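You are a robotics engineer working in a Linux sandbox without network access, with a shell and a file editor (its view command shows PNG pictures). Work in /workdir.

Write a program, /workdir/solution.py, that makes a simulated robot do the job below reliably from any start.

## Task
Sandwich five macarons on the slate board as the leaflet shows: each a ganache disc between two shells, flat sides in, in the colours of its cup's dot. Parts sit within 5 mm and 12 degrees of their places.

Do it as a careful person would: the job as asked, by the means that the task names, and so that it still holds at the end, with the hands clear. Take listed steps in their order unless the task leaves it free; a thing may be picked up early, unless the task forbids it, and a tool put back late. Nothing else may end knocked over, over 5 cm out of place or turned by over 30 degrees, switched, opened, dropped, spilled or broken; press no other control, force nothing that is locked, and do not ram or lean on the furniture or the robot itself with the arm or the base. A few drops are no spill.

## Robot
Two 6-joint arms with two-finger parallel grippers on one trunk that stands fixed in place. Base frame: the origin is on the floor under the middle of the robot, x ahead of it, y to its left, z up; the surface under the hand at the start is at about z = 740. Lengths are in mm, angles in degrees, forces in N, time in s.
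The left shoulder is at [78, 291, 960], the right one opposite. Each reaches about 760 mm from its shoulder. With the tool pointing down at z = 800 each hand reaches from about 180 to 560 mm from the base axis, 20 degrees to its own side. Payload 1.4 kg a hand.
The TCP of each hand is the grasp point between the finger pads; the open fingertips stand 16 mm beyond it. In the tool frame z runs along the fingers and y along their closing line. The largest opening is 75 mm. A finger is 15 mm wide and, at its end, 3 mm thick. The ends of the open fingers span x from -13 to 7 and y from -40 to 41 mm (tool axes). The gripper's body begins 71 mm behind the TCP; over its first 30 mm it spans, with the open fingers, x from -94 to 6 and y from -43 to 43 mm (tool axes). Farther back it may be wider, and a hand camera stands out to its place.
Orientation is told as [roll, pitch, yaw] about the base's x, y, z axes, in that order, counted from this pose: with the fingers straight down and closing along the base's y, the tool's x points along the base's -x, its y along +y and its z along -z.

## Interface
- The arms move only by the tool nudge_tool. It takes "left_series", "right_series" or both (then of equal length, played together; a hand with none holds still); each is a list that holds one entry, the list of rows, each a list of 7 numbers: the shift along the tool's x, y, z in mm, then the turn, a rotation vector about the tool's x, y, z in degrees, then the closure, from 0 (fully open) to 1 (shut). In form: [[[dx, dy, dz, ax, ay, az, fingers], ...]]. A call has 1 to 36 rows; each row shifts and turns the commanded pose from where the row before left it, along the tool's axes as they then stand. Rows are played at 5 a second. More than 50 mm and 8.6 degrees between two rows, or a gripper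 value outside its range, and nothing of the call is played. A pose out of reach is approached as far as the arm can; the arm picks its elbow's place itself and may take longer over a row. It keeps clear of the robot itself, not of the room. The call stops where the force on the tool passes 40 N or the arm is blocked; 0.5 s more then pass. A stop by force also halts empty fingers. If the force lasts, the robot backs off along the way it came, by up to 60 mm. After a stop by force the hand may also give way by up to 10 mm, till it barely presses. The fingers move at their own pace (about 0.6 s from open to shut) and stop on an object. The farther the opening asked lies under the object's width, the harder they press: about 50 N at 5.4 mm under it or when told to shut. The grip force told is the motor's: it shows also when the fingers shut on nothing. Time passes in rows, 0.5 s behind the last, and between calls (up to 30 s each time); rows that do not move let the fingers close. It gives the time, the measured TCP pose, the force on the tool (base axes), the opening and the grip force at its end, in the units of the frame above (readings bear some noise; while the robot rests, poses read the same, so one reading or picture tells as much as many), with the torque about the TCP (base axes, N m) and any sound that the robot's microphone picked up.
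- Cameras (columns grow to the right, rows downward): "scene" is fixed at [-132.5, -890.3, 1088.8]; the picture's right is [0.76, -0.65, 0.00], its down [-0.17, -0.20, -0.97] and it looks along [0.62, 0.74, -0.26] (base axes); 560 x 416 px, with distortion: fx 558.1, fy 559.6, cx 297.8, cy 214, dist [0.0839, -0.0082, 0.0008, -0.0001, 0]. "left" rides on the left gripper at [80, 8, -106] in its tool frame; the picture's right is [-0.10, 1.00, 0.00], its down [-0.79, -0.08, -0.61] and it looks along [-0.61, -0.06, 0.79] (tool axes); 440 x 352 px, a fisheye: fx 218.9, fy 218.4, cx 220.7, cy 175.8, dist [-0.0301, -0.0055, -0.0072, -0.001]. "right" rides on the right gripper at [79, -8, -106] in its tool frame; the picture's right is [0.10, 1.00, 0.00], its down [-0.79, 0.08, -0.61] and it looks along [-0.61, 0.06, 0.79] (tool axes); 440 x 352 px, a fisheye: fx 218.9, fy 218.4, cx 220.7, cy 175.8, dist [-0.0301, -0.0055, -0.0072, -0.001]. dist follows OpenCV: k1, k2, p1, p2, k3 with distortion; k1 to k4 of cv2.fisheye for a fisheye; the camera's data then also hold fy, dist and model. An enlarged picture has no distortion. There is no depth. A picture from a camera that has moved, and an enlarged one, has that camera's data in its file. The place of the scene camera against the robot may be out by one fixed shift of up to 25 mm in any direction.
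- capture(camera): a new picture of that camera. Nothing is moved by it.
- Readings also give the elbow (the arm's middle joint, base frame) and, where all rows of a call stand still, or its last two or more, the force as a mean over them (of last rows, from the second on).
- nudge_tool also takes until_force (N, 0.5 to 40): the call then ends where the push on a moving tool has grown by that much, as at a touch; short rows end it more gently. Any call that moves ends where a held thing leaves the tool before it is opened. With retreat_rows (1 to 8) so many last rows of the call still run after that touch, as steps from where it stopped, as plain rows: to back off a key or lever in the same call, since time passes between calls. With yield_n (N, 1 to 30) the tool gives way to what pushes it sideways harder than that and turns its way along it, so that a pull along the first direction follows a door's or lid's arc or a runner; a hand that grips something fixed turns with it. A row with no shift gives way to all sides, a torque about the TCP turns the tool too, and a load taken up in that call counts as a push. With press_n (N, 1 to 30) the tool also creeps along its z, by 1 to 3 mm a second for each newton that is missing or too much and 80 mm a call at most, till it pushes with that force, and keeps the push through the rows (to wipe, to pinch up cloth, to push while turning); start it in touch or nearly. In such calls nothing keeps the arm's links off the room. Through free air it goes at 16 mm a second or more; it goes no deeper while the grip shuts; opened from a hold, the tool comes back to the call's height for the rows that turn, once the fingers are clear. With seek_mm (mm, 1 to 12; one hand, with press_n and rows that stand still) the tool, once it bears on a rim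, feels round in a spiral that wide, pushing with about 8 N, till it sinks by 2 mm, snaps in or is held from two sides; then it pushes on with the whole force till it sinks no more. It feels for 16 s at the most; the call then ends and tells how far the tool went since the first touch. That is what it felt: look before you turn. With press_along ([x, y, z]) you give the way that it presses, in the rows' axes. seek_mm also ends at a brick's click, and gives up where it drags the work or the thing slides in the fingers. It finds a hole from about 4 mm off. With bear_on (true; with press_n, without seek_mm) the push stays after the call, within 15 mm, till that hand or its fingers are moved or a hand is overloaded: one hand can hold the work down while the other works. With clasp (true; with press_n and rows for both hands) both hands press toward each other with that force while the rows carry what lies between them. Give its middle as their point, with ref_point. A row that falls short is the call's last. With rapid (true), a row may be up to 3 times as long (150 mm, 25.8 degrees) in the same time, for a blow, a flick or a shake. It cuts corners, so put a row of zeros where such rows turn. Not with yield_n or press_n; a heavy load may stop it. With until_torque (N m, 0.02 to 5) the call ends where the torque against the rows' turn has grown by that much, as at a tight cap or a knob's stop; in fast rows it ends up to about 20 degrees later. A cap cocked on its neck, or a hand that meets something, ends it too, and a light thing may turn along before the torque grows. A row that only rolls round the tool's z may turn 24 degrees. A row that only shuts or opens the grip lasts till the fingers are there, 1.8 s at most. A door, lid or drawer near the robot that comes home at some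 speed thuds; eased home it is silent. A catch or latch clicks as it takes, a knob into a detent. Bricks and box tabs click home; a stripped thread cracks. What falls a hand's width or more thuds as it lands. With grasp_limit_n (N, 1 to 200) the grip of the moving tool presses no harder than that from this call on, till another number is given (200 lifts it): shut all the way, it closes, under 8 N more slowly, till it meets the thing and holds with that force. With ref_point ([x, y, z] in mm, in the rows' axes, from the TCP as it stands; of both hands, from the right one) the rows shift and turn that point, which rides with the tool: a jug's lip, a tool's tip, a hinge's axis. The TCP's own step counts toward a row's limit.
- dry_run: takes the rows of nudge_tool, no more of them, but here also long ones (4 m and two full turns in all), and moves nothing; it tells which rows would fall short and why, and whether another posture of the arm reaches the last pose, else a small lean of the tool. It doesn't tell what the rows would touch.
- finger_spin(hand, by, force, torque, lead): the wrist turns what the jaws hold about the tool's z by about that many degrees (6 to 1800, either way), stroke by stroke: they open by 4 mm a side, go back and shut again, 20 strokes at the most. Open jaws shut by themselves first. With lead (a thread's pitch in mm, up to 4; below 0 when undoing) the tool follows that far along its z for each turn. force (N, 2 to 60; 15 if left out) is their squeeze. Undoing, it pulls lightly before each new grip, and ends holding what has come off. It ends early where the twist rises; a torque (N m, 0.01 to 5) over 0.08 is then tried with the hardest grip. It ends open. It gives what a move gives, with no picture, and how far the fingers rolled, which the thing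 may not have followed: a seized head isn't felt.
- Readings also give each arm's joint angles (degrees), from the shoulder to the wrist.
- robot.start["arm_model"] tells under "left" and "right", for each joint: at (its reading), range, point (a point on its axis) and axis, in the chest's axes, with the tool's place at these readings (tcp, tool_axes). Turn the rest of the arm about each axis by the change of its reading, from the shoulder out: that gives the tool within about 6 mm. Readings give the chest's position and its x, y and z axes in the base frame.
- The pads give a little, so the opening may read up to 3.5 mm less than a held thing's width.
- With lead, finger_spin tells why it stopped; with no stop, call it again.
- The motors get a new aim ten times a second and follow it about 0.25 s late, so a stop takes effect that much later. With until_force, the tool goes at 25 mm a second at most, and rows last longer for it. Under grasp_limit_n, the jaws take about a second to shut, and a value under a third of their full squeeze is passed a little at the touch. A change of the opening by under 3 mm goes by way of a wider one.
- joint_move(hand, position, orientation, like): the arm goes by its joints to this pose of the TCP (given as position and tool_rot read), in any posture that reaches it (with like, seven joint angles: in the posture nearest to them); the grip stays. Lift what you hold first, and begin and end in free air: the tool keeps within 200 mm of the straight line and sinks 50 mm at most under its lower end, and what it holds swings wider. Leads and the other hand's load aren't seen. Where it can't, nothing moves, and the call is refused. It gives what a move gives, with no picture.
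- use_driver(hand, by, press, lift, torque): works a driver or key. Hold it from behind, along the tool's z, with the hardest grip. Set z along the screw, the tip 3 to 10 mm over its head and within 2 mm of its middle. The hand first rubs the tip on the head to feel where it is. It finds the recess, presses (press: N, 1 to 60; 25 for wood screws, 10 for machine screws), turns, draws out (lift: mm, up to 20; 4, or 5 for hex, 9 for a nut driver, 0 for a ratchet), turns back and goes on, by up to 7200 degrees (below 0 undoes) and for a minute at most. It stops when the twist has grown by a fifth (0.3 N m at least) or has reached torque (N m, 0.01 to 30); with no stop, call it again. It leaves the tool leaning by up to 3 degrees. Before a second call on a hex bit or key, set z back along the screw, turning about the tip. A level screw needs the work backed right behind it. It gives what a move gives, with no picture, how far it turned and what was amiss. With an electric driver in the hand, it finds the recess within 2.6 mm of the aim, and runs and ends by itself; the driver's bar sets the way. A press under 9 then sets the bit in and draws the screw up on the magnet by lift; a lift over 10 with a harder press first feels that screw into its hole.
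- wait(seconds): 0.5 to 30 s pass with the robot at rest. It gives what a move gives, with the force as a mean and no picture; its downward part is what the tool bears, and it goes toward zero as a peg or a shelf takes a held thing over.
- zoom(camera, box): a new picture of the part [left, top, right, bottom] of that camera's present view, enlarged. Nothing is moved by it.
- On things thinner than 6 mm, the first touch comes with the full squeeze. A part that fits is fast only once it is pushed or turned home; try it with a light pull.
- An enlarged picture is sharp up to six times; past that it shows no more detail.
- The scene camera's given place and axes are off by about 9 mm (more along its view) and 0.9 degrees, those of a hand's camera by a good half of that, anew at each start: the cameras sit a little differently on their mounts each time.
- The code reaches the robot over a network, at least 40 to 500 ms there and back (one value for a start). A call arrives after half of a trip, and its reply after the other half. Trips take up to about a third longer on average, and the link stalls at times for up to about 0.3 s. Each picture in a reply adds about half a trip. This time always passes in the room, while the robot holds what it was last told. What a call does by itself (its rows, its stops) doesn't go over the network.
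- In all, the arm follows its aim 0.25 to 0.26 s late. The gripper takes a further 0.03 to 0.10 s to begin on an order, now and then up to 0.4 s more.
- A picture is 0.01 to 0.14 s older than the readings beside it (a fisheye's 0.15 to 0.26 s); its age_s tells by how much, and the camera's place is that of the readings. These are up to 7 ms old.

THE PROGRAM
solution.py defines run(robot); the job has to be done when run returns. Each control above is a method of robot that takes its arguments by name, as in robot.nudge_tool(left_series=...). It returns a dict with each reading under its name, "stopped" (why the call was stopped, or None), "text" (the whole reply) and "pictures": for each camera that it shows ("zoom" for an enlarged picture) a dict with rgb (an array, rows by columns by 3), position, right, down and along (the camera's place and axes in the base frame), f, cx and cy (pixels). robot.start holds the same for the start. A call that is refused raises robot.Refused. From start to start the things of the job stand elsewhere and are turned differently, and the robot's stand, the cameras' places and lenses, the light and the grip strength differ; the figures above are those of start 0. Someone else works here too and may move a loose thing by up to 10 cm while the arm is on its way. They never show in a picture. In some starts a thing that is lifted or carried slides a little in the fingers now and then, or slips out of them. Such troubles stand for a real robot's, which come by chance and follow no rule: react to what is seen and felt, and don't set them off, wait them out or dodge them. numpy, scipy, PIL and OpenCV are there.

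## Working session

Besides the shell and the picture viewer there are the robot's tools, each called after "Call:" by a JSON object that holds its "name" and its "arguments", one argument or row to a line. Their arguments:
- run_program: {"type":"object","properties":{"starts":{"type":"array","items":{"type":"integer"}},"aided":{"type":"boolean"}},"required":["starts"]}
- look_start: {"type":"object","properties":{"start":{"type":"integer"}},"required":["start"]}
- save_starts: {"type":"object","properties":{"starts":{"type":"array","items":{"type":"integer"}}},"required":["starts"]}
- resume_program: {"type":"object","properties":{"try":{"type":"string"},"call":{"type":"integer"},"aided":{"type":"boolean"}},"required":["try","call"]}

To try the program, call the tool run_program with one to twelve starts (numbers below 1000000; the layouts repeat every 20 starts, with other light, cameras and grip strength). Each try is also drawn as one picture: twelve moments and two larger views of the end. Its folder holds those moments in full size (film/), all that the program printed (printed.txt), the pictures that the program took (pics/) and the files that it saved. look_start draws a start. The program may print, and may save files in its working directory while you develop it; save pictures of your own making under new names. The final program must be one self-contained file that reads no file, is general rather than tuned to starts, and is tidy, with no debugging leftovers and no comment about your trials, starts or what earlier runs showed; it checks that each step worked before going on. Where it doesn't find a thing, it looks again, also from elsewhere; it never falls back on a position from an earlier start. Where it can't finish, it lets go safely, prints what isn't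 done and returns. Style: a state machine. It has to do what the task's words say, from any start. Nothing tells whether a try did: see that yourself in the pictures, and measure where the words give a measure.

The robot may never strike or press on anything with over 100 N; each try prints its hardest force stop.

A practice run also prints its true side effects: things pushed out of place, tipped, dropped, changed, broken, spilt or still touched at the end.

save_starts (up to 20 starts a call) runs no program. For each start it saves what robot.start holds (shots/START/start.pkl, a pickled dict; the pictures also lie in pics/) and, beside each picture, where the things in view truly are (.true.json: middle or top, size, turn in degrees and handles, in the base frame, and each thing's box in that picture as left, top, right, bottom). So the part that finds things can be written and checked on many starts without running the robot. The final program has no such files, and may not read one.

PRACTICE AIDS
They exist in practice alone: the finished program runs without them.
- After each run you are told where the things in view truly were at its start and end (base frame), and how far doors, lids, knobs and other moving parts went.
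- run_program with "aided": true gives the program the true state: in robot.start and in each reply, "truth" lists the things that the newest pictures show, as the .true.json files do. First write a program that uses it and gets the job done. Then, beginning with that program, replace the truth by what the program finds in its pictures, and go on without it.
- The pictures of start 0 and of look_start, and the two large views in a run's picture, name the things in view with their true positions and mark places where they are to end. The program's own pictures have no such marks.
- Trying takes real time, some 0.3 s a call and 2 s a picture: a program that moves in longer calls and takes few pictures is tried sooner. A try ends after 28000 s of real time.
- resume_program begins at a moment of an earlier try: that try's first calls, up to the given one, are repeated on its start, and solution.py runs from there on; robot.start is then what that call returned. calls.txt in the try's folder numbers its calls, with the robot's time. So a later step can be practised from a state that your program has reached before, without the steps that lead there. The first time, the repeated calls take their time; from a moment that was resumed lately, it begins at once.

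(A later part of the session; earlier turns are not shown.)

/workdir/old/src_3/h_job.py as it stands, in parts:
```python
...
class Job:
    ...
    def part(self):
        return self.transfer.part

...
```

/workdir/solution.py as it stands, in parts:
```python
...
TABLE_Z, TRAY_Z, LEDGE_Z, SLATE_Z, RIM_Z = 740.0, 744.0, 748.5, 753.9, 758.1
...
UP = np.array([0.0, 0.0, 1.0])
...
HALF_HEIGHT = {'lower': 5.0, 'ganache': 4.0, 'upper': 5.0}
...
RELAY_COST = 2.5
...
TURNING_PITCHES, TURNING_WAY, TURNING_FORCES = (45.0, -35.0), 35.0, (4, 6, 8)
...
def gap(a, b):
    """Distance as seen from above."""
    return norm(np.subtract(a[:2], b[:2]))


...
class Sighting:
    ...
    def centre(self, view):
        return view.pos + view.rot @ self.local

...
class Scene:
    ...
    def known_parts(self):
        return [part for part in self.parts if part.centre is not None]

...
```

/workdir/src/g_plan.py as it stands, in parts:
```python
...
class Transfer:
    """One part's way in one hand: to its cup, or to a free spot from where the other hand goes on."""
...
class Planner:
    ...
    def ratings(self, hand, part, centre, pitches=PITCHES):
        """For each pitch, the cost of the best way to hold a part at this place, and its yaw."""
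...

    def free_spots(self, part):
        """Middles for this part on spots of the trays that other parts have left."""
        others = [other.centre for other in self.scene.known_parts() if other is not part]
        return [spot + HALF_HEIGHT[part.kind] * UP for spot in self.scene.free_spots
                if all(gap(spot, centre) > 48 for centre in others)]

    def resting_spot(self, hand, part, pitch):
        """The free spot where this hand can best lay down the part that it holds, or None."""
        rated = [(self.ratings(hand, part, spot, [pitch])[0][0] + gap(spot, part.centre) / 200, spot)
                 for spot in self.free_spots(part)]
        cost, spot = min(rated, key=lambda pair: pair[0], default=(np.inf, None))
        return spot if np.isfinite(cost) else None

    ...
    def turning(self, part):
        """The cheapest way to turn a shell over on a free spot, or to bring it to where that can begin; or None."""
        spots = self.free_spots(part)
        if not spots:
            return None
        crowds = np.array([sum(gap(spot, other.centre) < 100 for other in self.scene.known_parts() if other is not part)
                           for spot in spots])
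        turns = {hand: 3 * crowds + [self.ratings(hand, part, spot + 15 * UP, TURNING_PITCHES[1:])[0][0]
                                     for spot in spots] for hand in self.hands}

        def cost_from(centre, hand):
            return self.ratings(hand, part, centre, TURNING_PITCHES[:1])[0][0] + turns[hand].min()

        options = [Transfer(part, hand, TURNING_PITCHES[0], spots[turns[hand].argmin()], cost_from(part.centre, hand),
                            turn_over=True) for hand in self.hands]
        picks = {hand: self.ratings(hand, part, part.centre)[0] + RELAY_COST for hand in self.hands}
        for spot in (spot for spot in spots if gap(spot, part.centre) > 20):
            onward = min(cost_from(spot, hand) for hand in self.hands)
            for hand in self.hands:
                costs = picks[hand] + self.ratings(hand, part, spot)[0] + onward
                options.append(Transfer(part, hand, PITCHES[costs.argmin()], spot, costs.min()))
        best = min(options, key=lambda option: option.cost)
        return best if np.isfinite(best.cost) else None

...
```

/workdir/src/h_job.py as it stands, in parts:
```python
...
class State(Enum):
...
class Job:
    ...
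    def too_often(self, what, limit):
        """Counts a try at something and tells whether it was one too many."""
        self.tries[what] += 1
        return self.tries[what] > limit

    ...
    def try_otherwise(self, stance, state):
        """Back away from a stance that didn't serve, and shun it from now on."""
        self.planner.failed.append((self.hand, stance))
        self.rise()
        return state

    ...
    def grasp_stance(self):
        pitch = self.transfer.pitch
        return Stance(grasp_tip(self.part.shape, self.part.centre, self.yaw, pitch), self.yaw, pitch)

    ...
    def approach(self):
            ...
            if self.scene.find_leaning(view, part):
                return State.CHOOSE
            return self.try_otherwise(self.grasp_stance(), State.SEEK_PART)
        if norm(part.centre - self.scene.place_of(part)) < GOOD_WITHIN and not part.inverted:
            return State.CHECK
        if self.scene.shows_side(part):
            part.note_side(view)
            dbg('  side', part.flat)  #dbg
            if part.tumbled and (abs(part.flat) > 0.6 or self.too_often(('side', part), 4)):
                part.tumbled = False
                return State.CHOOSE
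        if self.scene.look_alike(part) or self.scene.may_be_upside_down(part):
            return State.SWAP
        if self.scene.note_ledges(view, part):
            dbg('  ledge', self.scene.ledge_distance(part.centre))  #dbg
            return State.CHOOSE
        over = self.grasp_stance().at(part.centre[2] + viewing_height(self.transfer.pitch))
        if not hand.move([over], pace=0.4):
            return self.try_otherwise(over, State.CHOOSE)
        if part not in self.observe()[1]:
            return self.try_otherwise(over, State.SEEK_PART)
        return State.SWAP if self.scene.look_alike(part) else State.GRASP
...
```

```bash
cd /workdir && sed -n 1250,1345p runs/034_start233/log.txt | cut -c1-200; sed -n 1935,2130p runs/034_start233/log.txt | grep -v "obs\|board" | cut -c1-180 | head -120
```

```text
  plan purple upper shell left 15.0 None 0.0
== APPROACH purple upper shell
 move l 10 {} t 788.5 F [-1.5, -1.1, -1.2] w 53.6 0.0  
   to [354.  283.9 805. ] -3 15 miss [2.8 0.2 1. ]
 pic 451 zoom left
  obs ['puru -0.6', 'brou -1.0'] 2 drift [ 0.3 -0.3 -0.3] z [ 0.6 -1. ]
  side -1.0
 move l 5 {} t 791.0 F [0.8, -0.6, 1.2] w 53.6 0.0  
   to [353.3 283.9 759.3] -3 15 miss [-1.  -0.5 -0.4]
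 pic 453 zoom left
  obs ['puru -1.0', 'brou -1.0', 'bluu -0.8'] 3 drift [ 0.3 -0.8 -0.1] z [-0.6 -0.6  0. ]
== GRASP purple upper shell
 move l 3 {'until_force': 12} t 793.3 F [-0.9, 0.0, 1.6] w 53.6 0.0  
   to [353.4 284.  748.6] -3 15 miss [-0.7  0.5  0.2]
 move l 2 {'until_force': 12} t 794.6 F [-0.6, 0.1, 2.0] w 53.6 0.1  
   to [353.4 284.  745.6] -3 15 miss [-0.9 -0.1 -0.2]
 move l 3 {'until_force': 12} t 796.2 F [-1.4, 0.8, 3.7] w 53.6 0.1  
   to [353.4 284.  744.6] -3 15 miss [-0.6 -0.2  0.3]
 move l 2 {'grasp_limit_n': 10} t 799.0 F [0.7, -0.1, 8.8] w 39.8 11.4  
 move l 5 {} t 801.0 F [-0.4, 0.3, -1.1] w 39.8 11.4  
   to [353.7 282.7 805. ] -3 15 miss [0.4 0.4 1. ]
== CARRY purple upper shell
 move l 17 {} t 805.3 F [-1.9, 2.2, -0.7] w 39.8 11.1  
   to [351.7 -91.9 805. ] -55 15 miss [ 1.2  1.9 -2.9]
 move l 2 {'grasp_limit_n': 10} t 806.8 F [-0.9, 0.9, 0.6] w 47.8 0.1  
 move l 2 {'grasp_limit_n': 10} t 810.8 F [1.6, -0.2, 0.3] w 0.0 0.1  
  FAULT drop purple upper shell [350.6 -87.7 799.9] from goal 35.31317749644359
== SEEK_PART purple upper shell
 move l 2 {} t 812.1 F [0.2, 1.2, -0.6] w 0.0 0.1  
   to [350.6 -87.7 805. ] -55 14 miss [ 1.8 -1.6  0.8]
 move l 4 {} t 813.9 F [1.9, -1.9, -0.4] w 75.0 0.1  
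   to [350.6 -87.7 855. ] -53 25 miss [ 0.1 -1.3  2. ]
 pic 464 capture left
  obs [] 11 drift [-0.5  0.2 -0.4] z [ 2.9  0.6  1.9 -0.6 -1.   3.9  3.3 -3.2 -0.2  2.4  3.1]
  board 11 of 11 [-0.   0.1  0. ] [0.4 0.4 0.1]
  leaning [ 369.  -100.9  758.1] (array([358. , -92.5, 770.5]), array([-5. , -3.1,  0. ]), '1.00 1.00', True) ('TRUE', ([356.0, -85.0, 778.0], 0))
 move l 5 {} t 817.0 F [-1.8, 1.4, 0.3] w 75.0 0.0  
   to [280.6 -87.7 855. ] -60 10 miss [0.3 0.5 0.7]
 pic 466 capture left
  obs ['yelu -1.0'] 15 drift [-0.1 -0.3  0.2] z [ 0.8  1.3 -1.1  1.3  2.4  0.9  4.1  6.5  5.3  3.6  3.8  6.1  1.7  0.6  5.4]
  board 14 of 14 [0.  0.1 0.1] [0.4 0.6 0. ]
  leaning [368.8 -97.5 758.1] (array([360.3, -92.7, 766.6]), array([-6. , -7.1,  0. ]), '0.61 1.00', True) ('TRUE', ([356.0, -85.0, 778.0], 0))
== CHOOSE purple upper shell
  plan purple upper shell left 15.0 [420.3 210.5 749. ] 2.576808573178732
== STRADDLE purple upper shell
 move l 4 {} t 821.3 F [0.0, 0.9, 0.1] w 54.0 0.0  
   to [358.  -89.6 820. ] -53 15 miss [ 1.2 -0.5  0.5]
 pic 468 zoom left
  obs ['yelu -1.0'] 9 drift [-0.6 -0.2  0.3] z [1.9 0.  2.5 0.5 0.6 0.8 0.3 1.3 3.4]
  board 8 of 8 [0.  0.2 0.1] [0.1 0.4 0.1]
  leaning [367.1 -97.6 758.1] (array([357.1, -91.2, 771.7]), array([-4.2, -3.4,  0. ]), '1.00 1.00', True) ('TRUE', ([356.0, -85.0, 778.0], 0))
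 move l 2 {} t 823.9 F [0.4, 1.6, 1.0] w 54.0 0.0  
   to [354.8 -88.1 805. ] -53 15 miss [-1.1  0.4  0.4]
 pic 470 zoom left
  obs ['yelu -1.0'] 9 drift [ 0.3 -0.1  0.6] z [2.6 1.3 2.2 0.6 0.5 0.7 0.  0.9 2.7]
  board 8 of 8 [-0.1  0.3  0.1] [0.1 0.4 0.1]
  leaning [367.3 -99.8 758.1] (array([358.2, -92.3, 769.3]), array([-5.8, -6.8,  0. ]), '0.55 1.00', True) ('TRUE', ([356.0, -85.0, 778.0], 0))
 move l 3 {} t 826.5 F [-0.4, 0.9, 1.3] w 54.0 0.1  
   to [355.9 -89.3 787.3] -53 15 miss [-0.9 -0.5 -0.2]
 pic 472 zoom left
  obs [] 8 drift [0.9 0.1 0.3] z [1.6 2.5 0.4 0.3 0.7 0.4 0.8 2.7]
  board 8 of 8 [-0.1  0.3  0.1] [0.2 0.4 0.1]
  leaning [ 370.  -101.5  758.1] (array([357.3, -91.1, 771.4]), array([-7.1, -3.7,  0. ]), '0.79 1.00', True) ('TRUE', ([356.0, -85.0, 778.0], 0))
== GRASP purple upper shell
 move l 4 {'until_force': 12} t 829.7 F [-0.1, -0.2, 2.2] w 54.0 0.1  
   to [354.9 -88.  768.4] -53 15 miss [-0.9  1.   1.2]
 move l 2 {'until_force': 12} t 831.0 F [-1.2, 1.6, 5.3] w 54.0 0.4  
   to [354.9 -88.  765.4] -53 15 miss [-2.4  1.4  0.9]
 move l 2 {'until_force': 12} t 832.3 F [-0.5, -0.7, 0.3] w 54.0 0.1  
   to [354.9 -88.  764.4] -53 15 miss [-0.4  0.6 -1.6]
 move l 2 {'grasp_limit_n': 10} t 836.7 F [-1.0, 2.1, -0.3] w 0.0 0.2  
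 move l 2 {'grasp_limit_n': 10} t 838.4 F [-0.2, -0.2, 0.6] w 54.2 0.0  
 move l 4 {} t 840.2 F [-0.1, -0.1, -2.0] w 54.2 0.0  
   to [359.  -91.1 805. ] -53 16 miss [-1.9  1.  -1.2]
== SEEK_PART purple upper shell
 move l 3 {} t 841.7 F [1.2, -1.1, 1.0] w 75.0 0.1  
   to [357.3 -91.1 855. ] -53 25 miss [-0.6 -0.2  1.1]
 pic 480 capture left
  obs [] 9 drift [-0.3  0.3 -0.8] z [ 3.1 -0.5  0.9 -0.6  4.   3.9  0.3  0.9  5.4]
  board 9 of 9 [0.  0.1 0. ] [0.3 0.6 0. ]
  find purple upper shell [ 386.8 -145.1  749. ] 2.75 0.00
== CHOOSE purple upper shell
  plan purple upper shell left 15.0 [420.3 210.5 749. ] 2.5
== APPROACH purple upper shell
 move l 3 {} t 845.5 F [-0.1, 0.9, 0.0] w 59.2 0.0  
   to [ 368.9 -116.9  805. ] -53 15 miss [ 0.6 -1.3 -0. ]
 pic 482 zoom left
  obs ['yelu -1.0', 'puru 0.0'] 8 drift [ 1.2 -0.3  0.8] z [ 2.4 -3.4  4.1  1.7  0.2  1.2 -0.2  2. ]
  board 6 of 6 [0.  0.2 0.1] [0.4 0.8 0.1]
  side -0.7922157405703064
== CHOOSE purple upper shell
  plan purple upper shell right 15.0 None 0.0
 move l 23 {} t 854.5 F [-0.2, -1.2, -0.8] w 75.0 0.1  
   to [203. 505. 965.] 55 0 miss [ 0.4 -1.  -1.7]
== APPROACH purple upper shell
 move r 14 {} t 858.3 F [-1.3, -1.1, -0.8] w 54.4 0.0  
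   to [ 339.  -402.9  805. ] 40 15 miss [-0.4 -0.1  0.8]
 pic 688 zoom right
  side 0.6
== SWAP yellow upper shell
== CHOOSE yellow upper shell
  plan yellow upper shell right 20.0 None 8.106351130061917
== APPROACH yellow upper shell
 move r 26 {} t 1262.4 F [-0.7, 0.5, -0.1] w 53.4 0.1  
   to [ 340.5 -390.8  805. ] -94 20 miss [-0.2 -0.1 -0.4]
 pic 690 zoom right
  side -0.76
 move r 5 {} t 1265.1 F [0.4, 0.4, 0.5] w 53.4 0.1  
   to [ 338.6 -395.2  757.8] -94 20 miss [0.6 0.4 0.2]
 pic 692 zoom right
== GRASP yellow upper shell
 move r 3 {'until_force': 12} t 1267.3 F [-0.5, 0.1, 1.3] w 53.4 0.0  
   to [ 338.4 -393.7  748.2] -94 20 miss [ 0.2  0.2 -0.2]
 move r 2 {'until_force': 12} t 1268.6 F [-0.5, 0.6, 4.2] w 53.2 0.1  
   to [ 338.4 -393.7  745.2] -94 20 miss [-1.1 -0.2 -0.4]
 move r 2 {'grasp_limit_n': 10} t 1270.9 F [-2.0, 0.4, 4.4] w 39.8 12.8  
 move r 6 {} t 1273.1 F [-0.5, 0.3, -0.8] w 39.8 13.3  
   to [ 338.3 -394.3  805. ] -94 20 miss [-0.5  1.3  0.2]
== CARRY yellow upper shell
 move r 30 {} t 1280.1 F [-1.2, -1.9, 0.1] w 39.8 12.9  
   to [345.8 -59.  805. ] 40 20 miss [-0.8 -1.1 -1.7]
== AIM yellow upper shell
 pic 698 zoom right
  below [ 2.   1.5 -0.1] ('TRUE', (array([ 1. ,  1.4, -0.4]), 0))
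  held [-3.9  0.  -3. ] miss [-0.8  0.6 -2. ] 0.73 0.95 0
== CLOSE_IN yellow upper shell
 move r 3 {} t 1282.4 F [-0.2, 0.5, 0.8] w 39.8 12.9  
   to [345.6 -60.1 781.7] 40 20 miss [ 0.2 -0.7 -0.2]
 pic 700 zoom right
  held [-5.1  0.6 -4.5] miss [ 0.9  0.2 -0.9] 0.66 0.86 0
== SET_DOWN yellow upper shell
 move r 3 {'until_force': 12} t 1284.7 F [-0.4, 0.6, 0.2] w 39.8 12.8  
   to [346.3 -59.7 776.3] 40 20 miss [-0.   0.1 -0.4]
 move r 2 {'until_force': 12} t 1286.0 F [-0.1, 0.5, 0.7] w 39.8 12.7  
   to [346.3 -59.7 773.5] 40 20 miss [-0.1 -0.   0.5]
 pic 703 zoom right
  held [-4.4  0.8 -5. ] miss [ 1.3 -0.1 -2.2] 0.73 1.00 0
  rests [-1.7  0.2  3.6] by grip [-1.3  0.5  3.3] ('TRUE', (array([-1. ,  0.4,  2.4]), 8))
== RELEASE yellow upper shell
 move r 2 {'grasp_limit_n': 10} t 1288.4 F [0.2, 0.2, 0.9] w 50.8 0.0  
 move r 4 {} t 1290.1 F [0.0, -0.1, -0.6] w 50.8 0.1  
   to [346.6 -58.  805. ] 40 20 miss [-0.  -0.4  0.7]
== CHECK yellow upper shell
 pic 706 zoom right
  check [1.2 1.6 0.1] -0.76 ('TRUE', (array([1. , 1.4, 0.4]), 0))
== CHOOSE yellow upper shell
  plan purple upper shell right 45.0 [ 356.1 -419.   749. ] 25.768429193948393
== APPROACH purple upper shell
 move r 15 {} t 1298.0 F [-0.6, -0.3, 2.2] w 53.8 0.0  
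   to [ 414.8 -482.5  805. ] -27 45 miss [ 2.   0.4 -0.8]
 pic 708 zoom right
  side 0.30285460545380427
 move r 3 {} t 1300.2 F [0.4, 0.5, 1.6] w 53.8 0.1  
   to [ 415.1 -486.   795.1] -27 45 miss [-1.1  0.6 -1.9]
 pic 710 zoom right
== GRASP purple upper shell
 move r 8 {'until_force': 12} t 1304.1 F [-0.4, 0.5, 0.8] w 53.8 0.0  
   to [ 418.2 -488.7  750.4] -27 45 miss [-0.3 -0.1 -0.7]
 move r 3 {'until_force': 12} t 1305.6 F [0.4, -1.3, 0.6] w 53.8 0.1  
   to [ 418.2 -488.7  747.4] -27 45 miss [ 0.6 -1.1  0.3]
 move r 3 {'until_force': 12} t 1307.3 F [-1.2, 1.3, 0.5] w 53.8 0.2  
   to [ 418.2 -488.7  746.4] -27 45 miss [1.7 0.6 0.7]
 move r 2 {'grasp_limit_n': 10} t 1309.6 F [-0.8, 0.9, 1.4] w 39.6 11.8  
 move r 5 {} t 1311.5 F [0.1, 0.2, -1.1] w 39.6 12.6  
   to [ 420.4 -488.3  805. ] -27 45 miss [-0.  -1.3  1.5]
== TURN_OVER purple upper shell
 move r 17 {} t 1315.9 F [-2.9, 0.7, 0.6] w 39.6 12.3  
   to [ 335.2 -392.4  815. ] -52 -35 miss [ 0.9  0.4 -0.3]
 pic 717 capture right
 move r 3 {} t 1318.1 F [-1.0, 0.9, 1.3] w 39.6 12.7  
   to [ 335.2 -392.4  778.5] -52 -35 miss [-1.6  1.5  0.3]
 pic 719 capture right
 move r 4 {'until_force': 12} t 1320.8 F [-1.7, 0.8, 0.2] w 39.6 12.8  
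   to [ 335.2 -392.4  763.5] -52 -35 miss [-0.  -0.3  0.1]
 move r 20 {'press_n': 4, 'press_along': [-0.5727279597410883, -4.092727165190598e-05, 0.8197454985882923]} t 1325.7 F [-2.8, 2.4, 4.4] w 39.6 12.0  
 move r 2 {'grasp_limit_n': 10} t 1327.2 F [0.4, 0.4, 1.7] w 53.6 0.1  
== SEEK_PART purple upper shell
 move r 5 {} t 1329.1 F [0.1, 0.2, -1.7] w 53.6 0.1  
   to [ 356.3 -418.7  805. ] -52 -36 miss [ 4.9 -5.2 -9.8]
 move r 11 {} t 1332.3 F [1.9, -1.8, -1.2] w 74.8 0.0  
   to [ 356.3 -418.7  855. ] -22 10 miss [ 0.1 -0.4  0.7]
 pic 725 capture right
  find purple upper shell [ 342.7 -396.4  749. ] 1.66 0.30
== CHOOSE purple upper shell
  plan purple upper shell right 5.0 [ 356.1 -419.   749. ] 11.784630571922275
== APPROACH purple upper shell
 move r 7 {} t 1337.5 F [-0.6, 0.0, 0.3] w 53.6 0.0  
   to [ 339.5 -392.7  805. ] -49 5 miss [-0.3 -0.6 -0.6]
 pic 727 zoom right
  side 0.3102942776796198
== CHOOSE purple upper shell
  plan purple upper shell right 5.0 None 9.513614347147753
== APPROACH purple upper shell
 move r 2 {} t 1341.8 F [-0.7, 1.2, 1.1] w 53.6 0.1  
   to [ 340.3 -392.4  805. ] -49 5 miss [-0.3  1.2 -0.3]
 pic 729 zoom right
  side 0.6134585225393241
== SWAP purple upper shell
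== CHOOSE purple upper shell
  plan purple upper shell right 45.0 [ 356.1 -419.   749. ] 32.39660266492492
== APPROACH purple upper shell
 move r 9 {} t 1348.7 F [0.8, -1.0, -0.5] w 53.6 0.1  
   to [ 343.4 -395.3  805. ] -49 45 miss [0.4 0.7 0.5]
 pic 731 zoom right
  side -0.38813842065924564
 move r 3 {} t 1350.9 F [0.3, 0.6, 0.9] w 53.6 0.1  
   to [ 343.5 -396.3  796.4] -49 45 miss [-0.2  0.4 -1.9]
 pic 733 zoom right
== GRASP purple upper shell
 move r 8 {'until_force': 12} t 1354.7 F [-0.7, 1.4, 5.2] w 53.6 0.2  
   to [ 343.7 -397.9  752.1] -49 45 miss [-0.6 -1.1 -0.1]
 move r 3 {'until_force': 12} t 1356.3 F [0.0, -1.3, 2.9] w 53.6 0.1  
   to [ 343.7 -397.9  749.1] -49 45 miss [ 4.5 -1.1  1.9]
 move r 4 {'until_force': 12} t 1358.0 F [1.4, -0.3, 1.7] w 53.6 0.1  
   to [ 343.7 -397.9  748.1] -49 45 miss [ 4.6 -2.2  2.2]
 move r 5 {} t 1360.0 F [-0.2, -1.7, -1.5] w 53.6 0.2  
```

View /workdir/runs/034_start233/film.png

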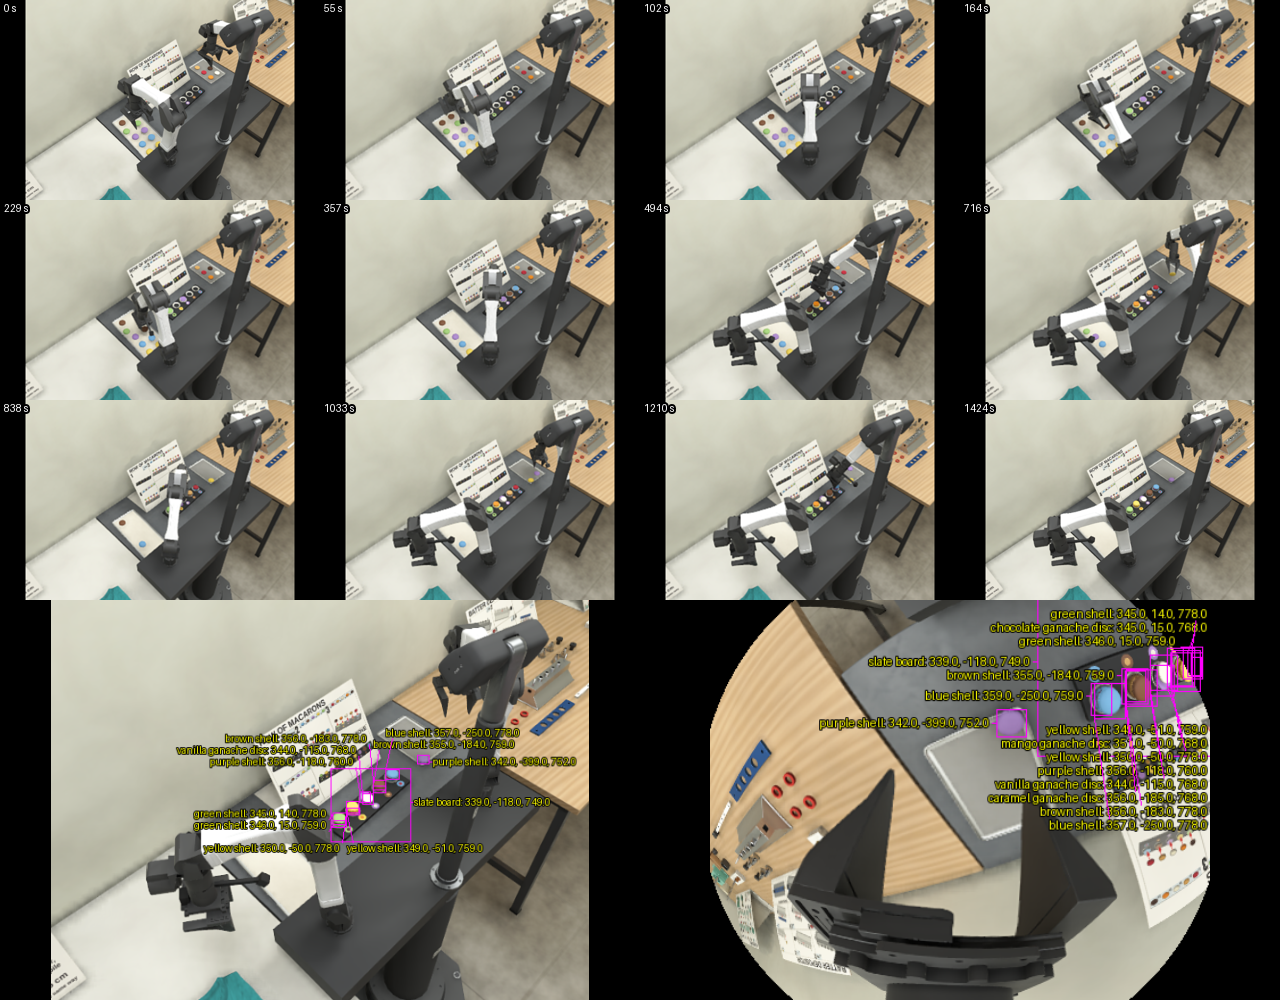

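```bash
cd /workdir && python3 - <<'E'
p='src/h_job.py'
s=open(p).read()
old="""            if part.tumbled and (abs(part.flat) > 0.6 or self.too_often(('side', part), 4)):
                part.tumbled = False
                return State.CHOOSE
"""
new="""            if part.tumbled and (abs(part.flat) > 0.6 or self.too_often(('side', part), 4)):
                part.tumbled = False
                return State.CHOOSE
            if part.tumbled and part.centre[2] < SLATE_Z:
                return self.try_otherwise(self.grasp_stance(), State.CHOOSE)
"""
assert old in s
s=s.replace(old,new)
open(p,'w').write(s)
p='src/g_plan.py'
s=open(p).read()
old=s[s.index("    def free_spots(self, part):"):s.index("    def resting_spot(")]
new='''    def _is_free(self, spot, part):
        return all(gap(spot, other.centre) > 48 for other in self.scene.known_parts() if other is not part)

    def free_spots(self, part):
        """Middles for this part on spots of the trays that other parts have left."""
        return [spot + HALF_HEIGHT[part.kind] * UP for spot in self.scene.free_spots if self._is_free(spot, part)]

'''
s=s.replace(old,new)
old=s[s.index("        crowds = np.array("):s.index("        picks = {hand: self.ratings(hand, part, part.centre)[0] + RELAY_COST")]
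new='''        inner = [np.mean([other for other in spots if gap(other, spot) < 110], 0) for spot in spots]
        floors = [middle if self._is_free(middle, part) else spot for middle, spot in zip(inner, spots)]
        others = [other.centre for other in self.scene.known_parts() if other is not part]
        crowds = np.array([sum(gap(floor, centre) < 100 for centre in others) for floor in floors])
        turns = {hand: 3 * crowds + [self.ratings(hand, part, floor + 15 * UP, TURNING_PITCHES[1:])[0][0]
                                     for floor in floors] for hand in self.hands}

        def cost_from(centre, hand):
            return self.ratings(hand, part, centre, TURNING_PITCHES[:1])[0][0] + turns[hand].min()

        options = [Transfer(part, hand, TURNING_PITCHES[0], floors[turns[hand].argmin()], cost_from(part.centre, hand),
                            turn_over=True) for hand in self.hands]
'''
s=s.replace(old,new)
s=s.replace('''"""The cheapest way to turn a shell over on a free spot, or to bring it to where that can begin; or None."""''','''"""The cheapest way to turn a shell over amid free spots, or to bring it to where that can begin; or None."""''')
open(p,'w').write(s)
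E
cat build.py; python3 build.py final; awk 'length>120' solution.py | head; grep -n "dbg\|true_" solution.py | head; python3 -m pyflakes solution.py 2>&1 | head; rm -rf old/src_5; cp -r src old/src_5; cp solution.py old/final_3.py; wc -l solution.py
```

```text
import glob,sys
src=''.join(open(f).read() for f in sorted(glob.glob('/workdir/src/*.py')))
if len(sys.argv)>1 and sys.argv[1]=='final':
    src=''.join(l for l in src.splitlines(True) if not l.rstrip().endswith('#dbg'))
else:
    src+=''.join(open(f).read() for f in sys.argv[1:])+open('/workdir/harness.py').read()
compile(src,'solution.py','exec'); open('/workdir/solution.py','w').write(src); print(len(src.splitlines()),'lines')
2090 lines
703:            true_tip, true_rot = self.fingertip_pose(q)
704:            read_rot = rot @ flip(true_rot) @ reached_rot
705:            read_pos = reached_pos + (tip - rot @ FINGERTIP) - (true_tip - true_rot @ FINGERTIP)
python3.13: No module named pyflakes
2090 solution.py
```

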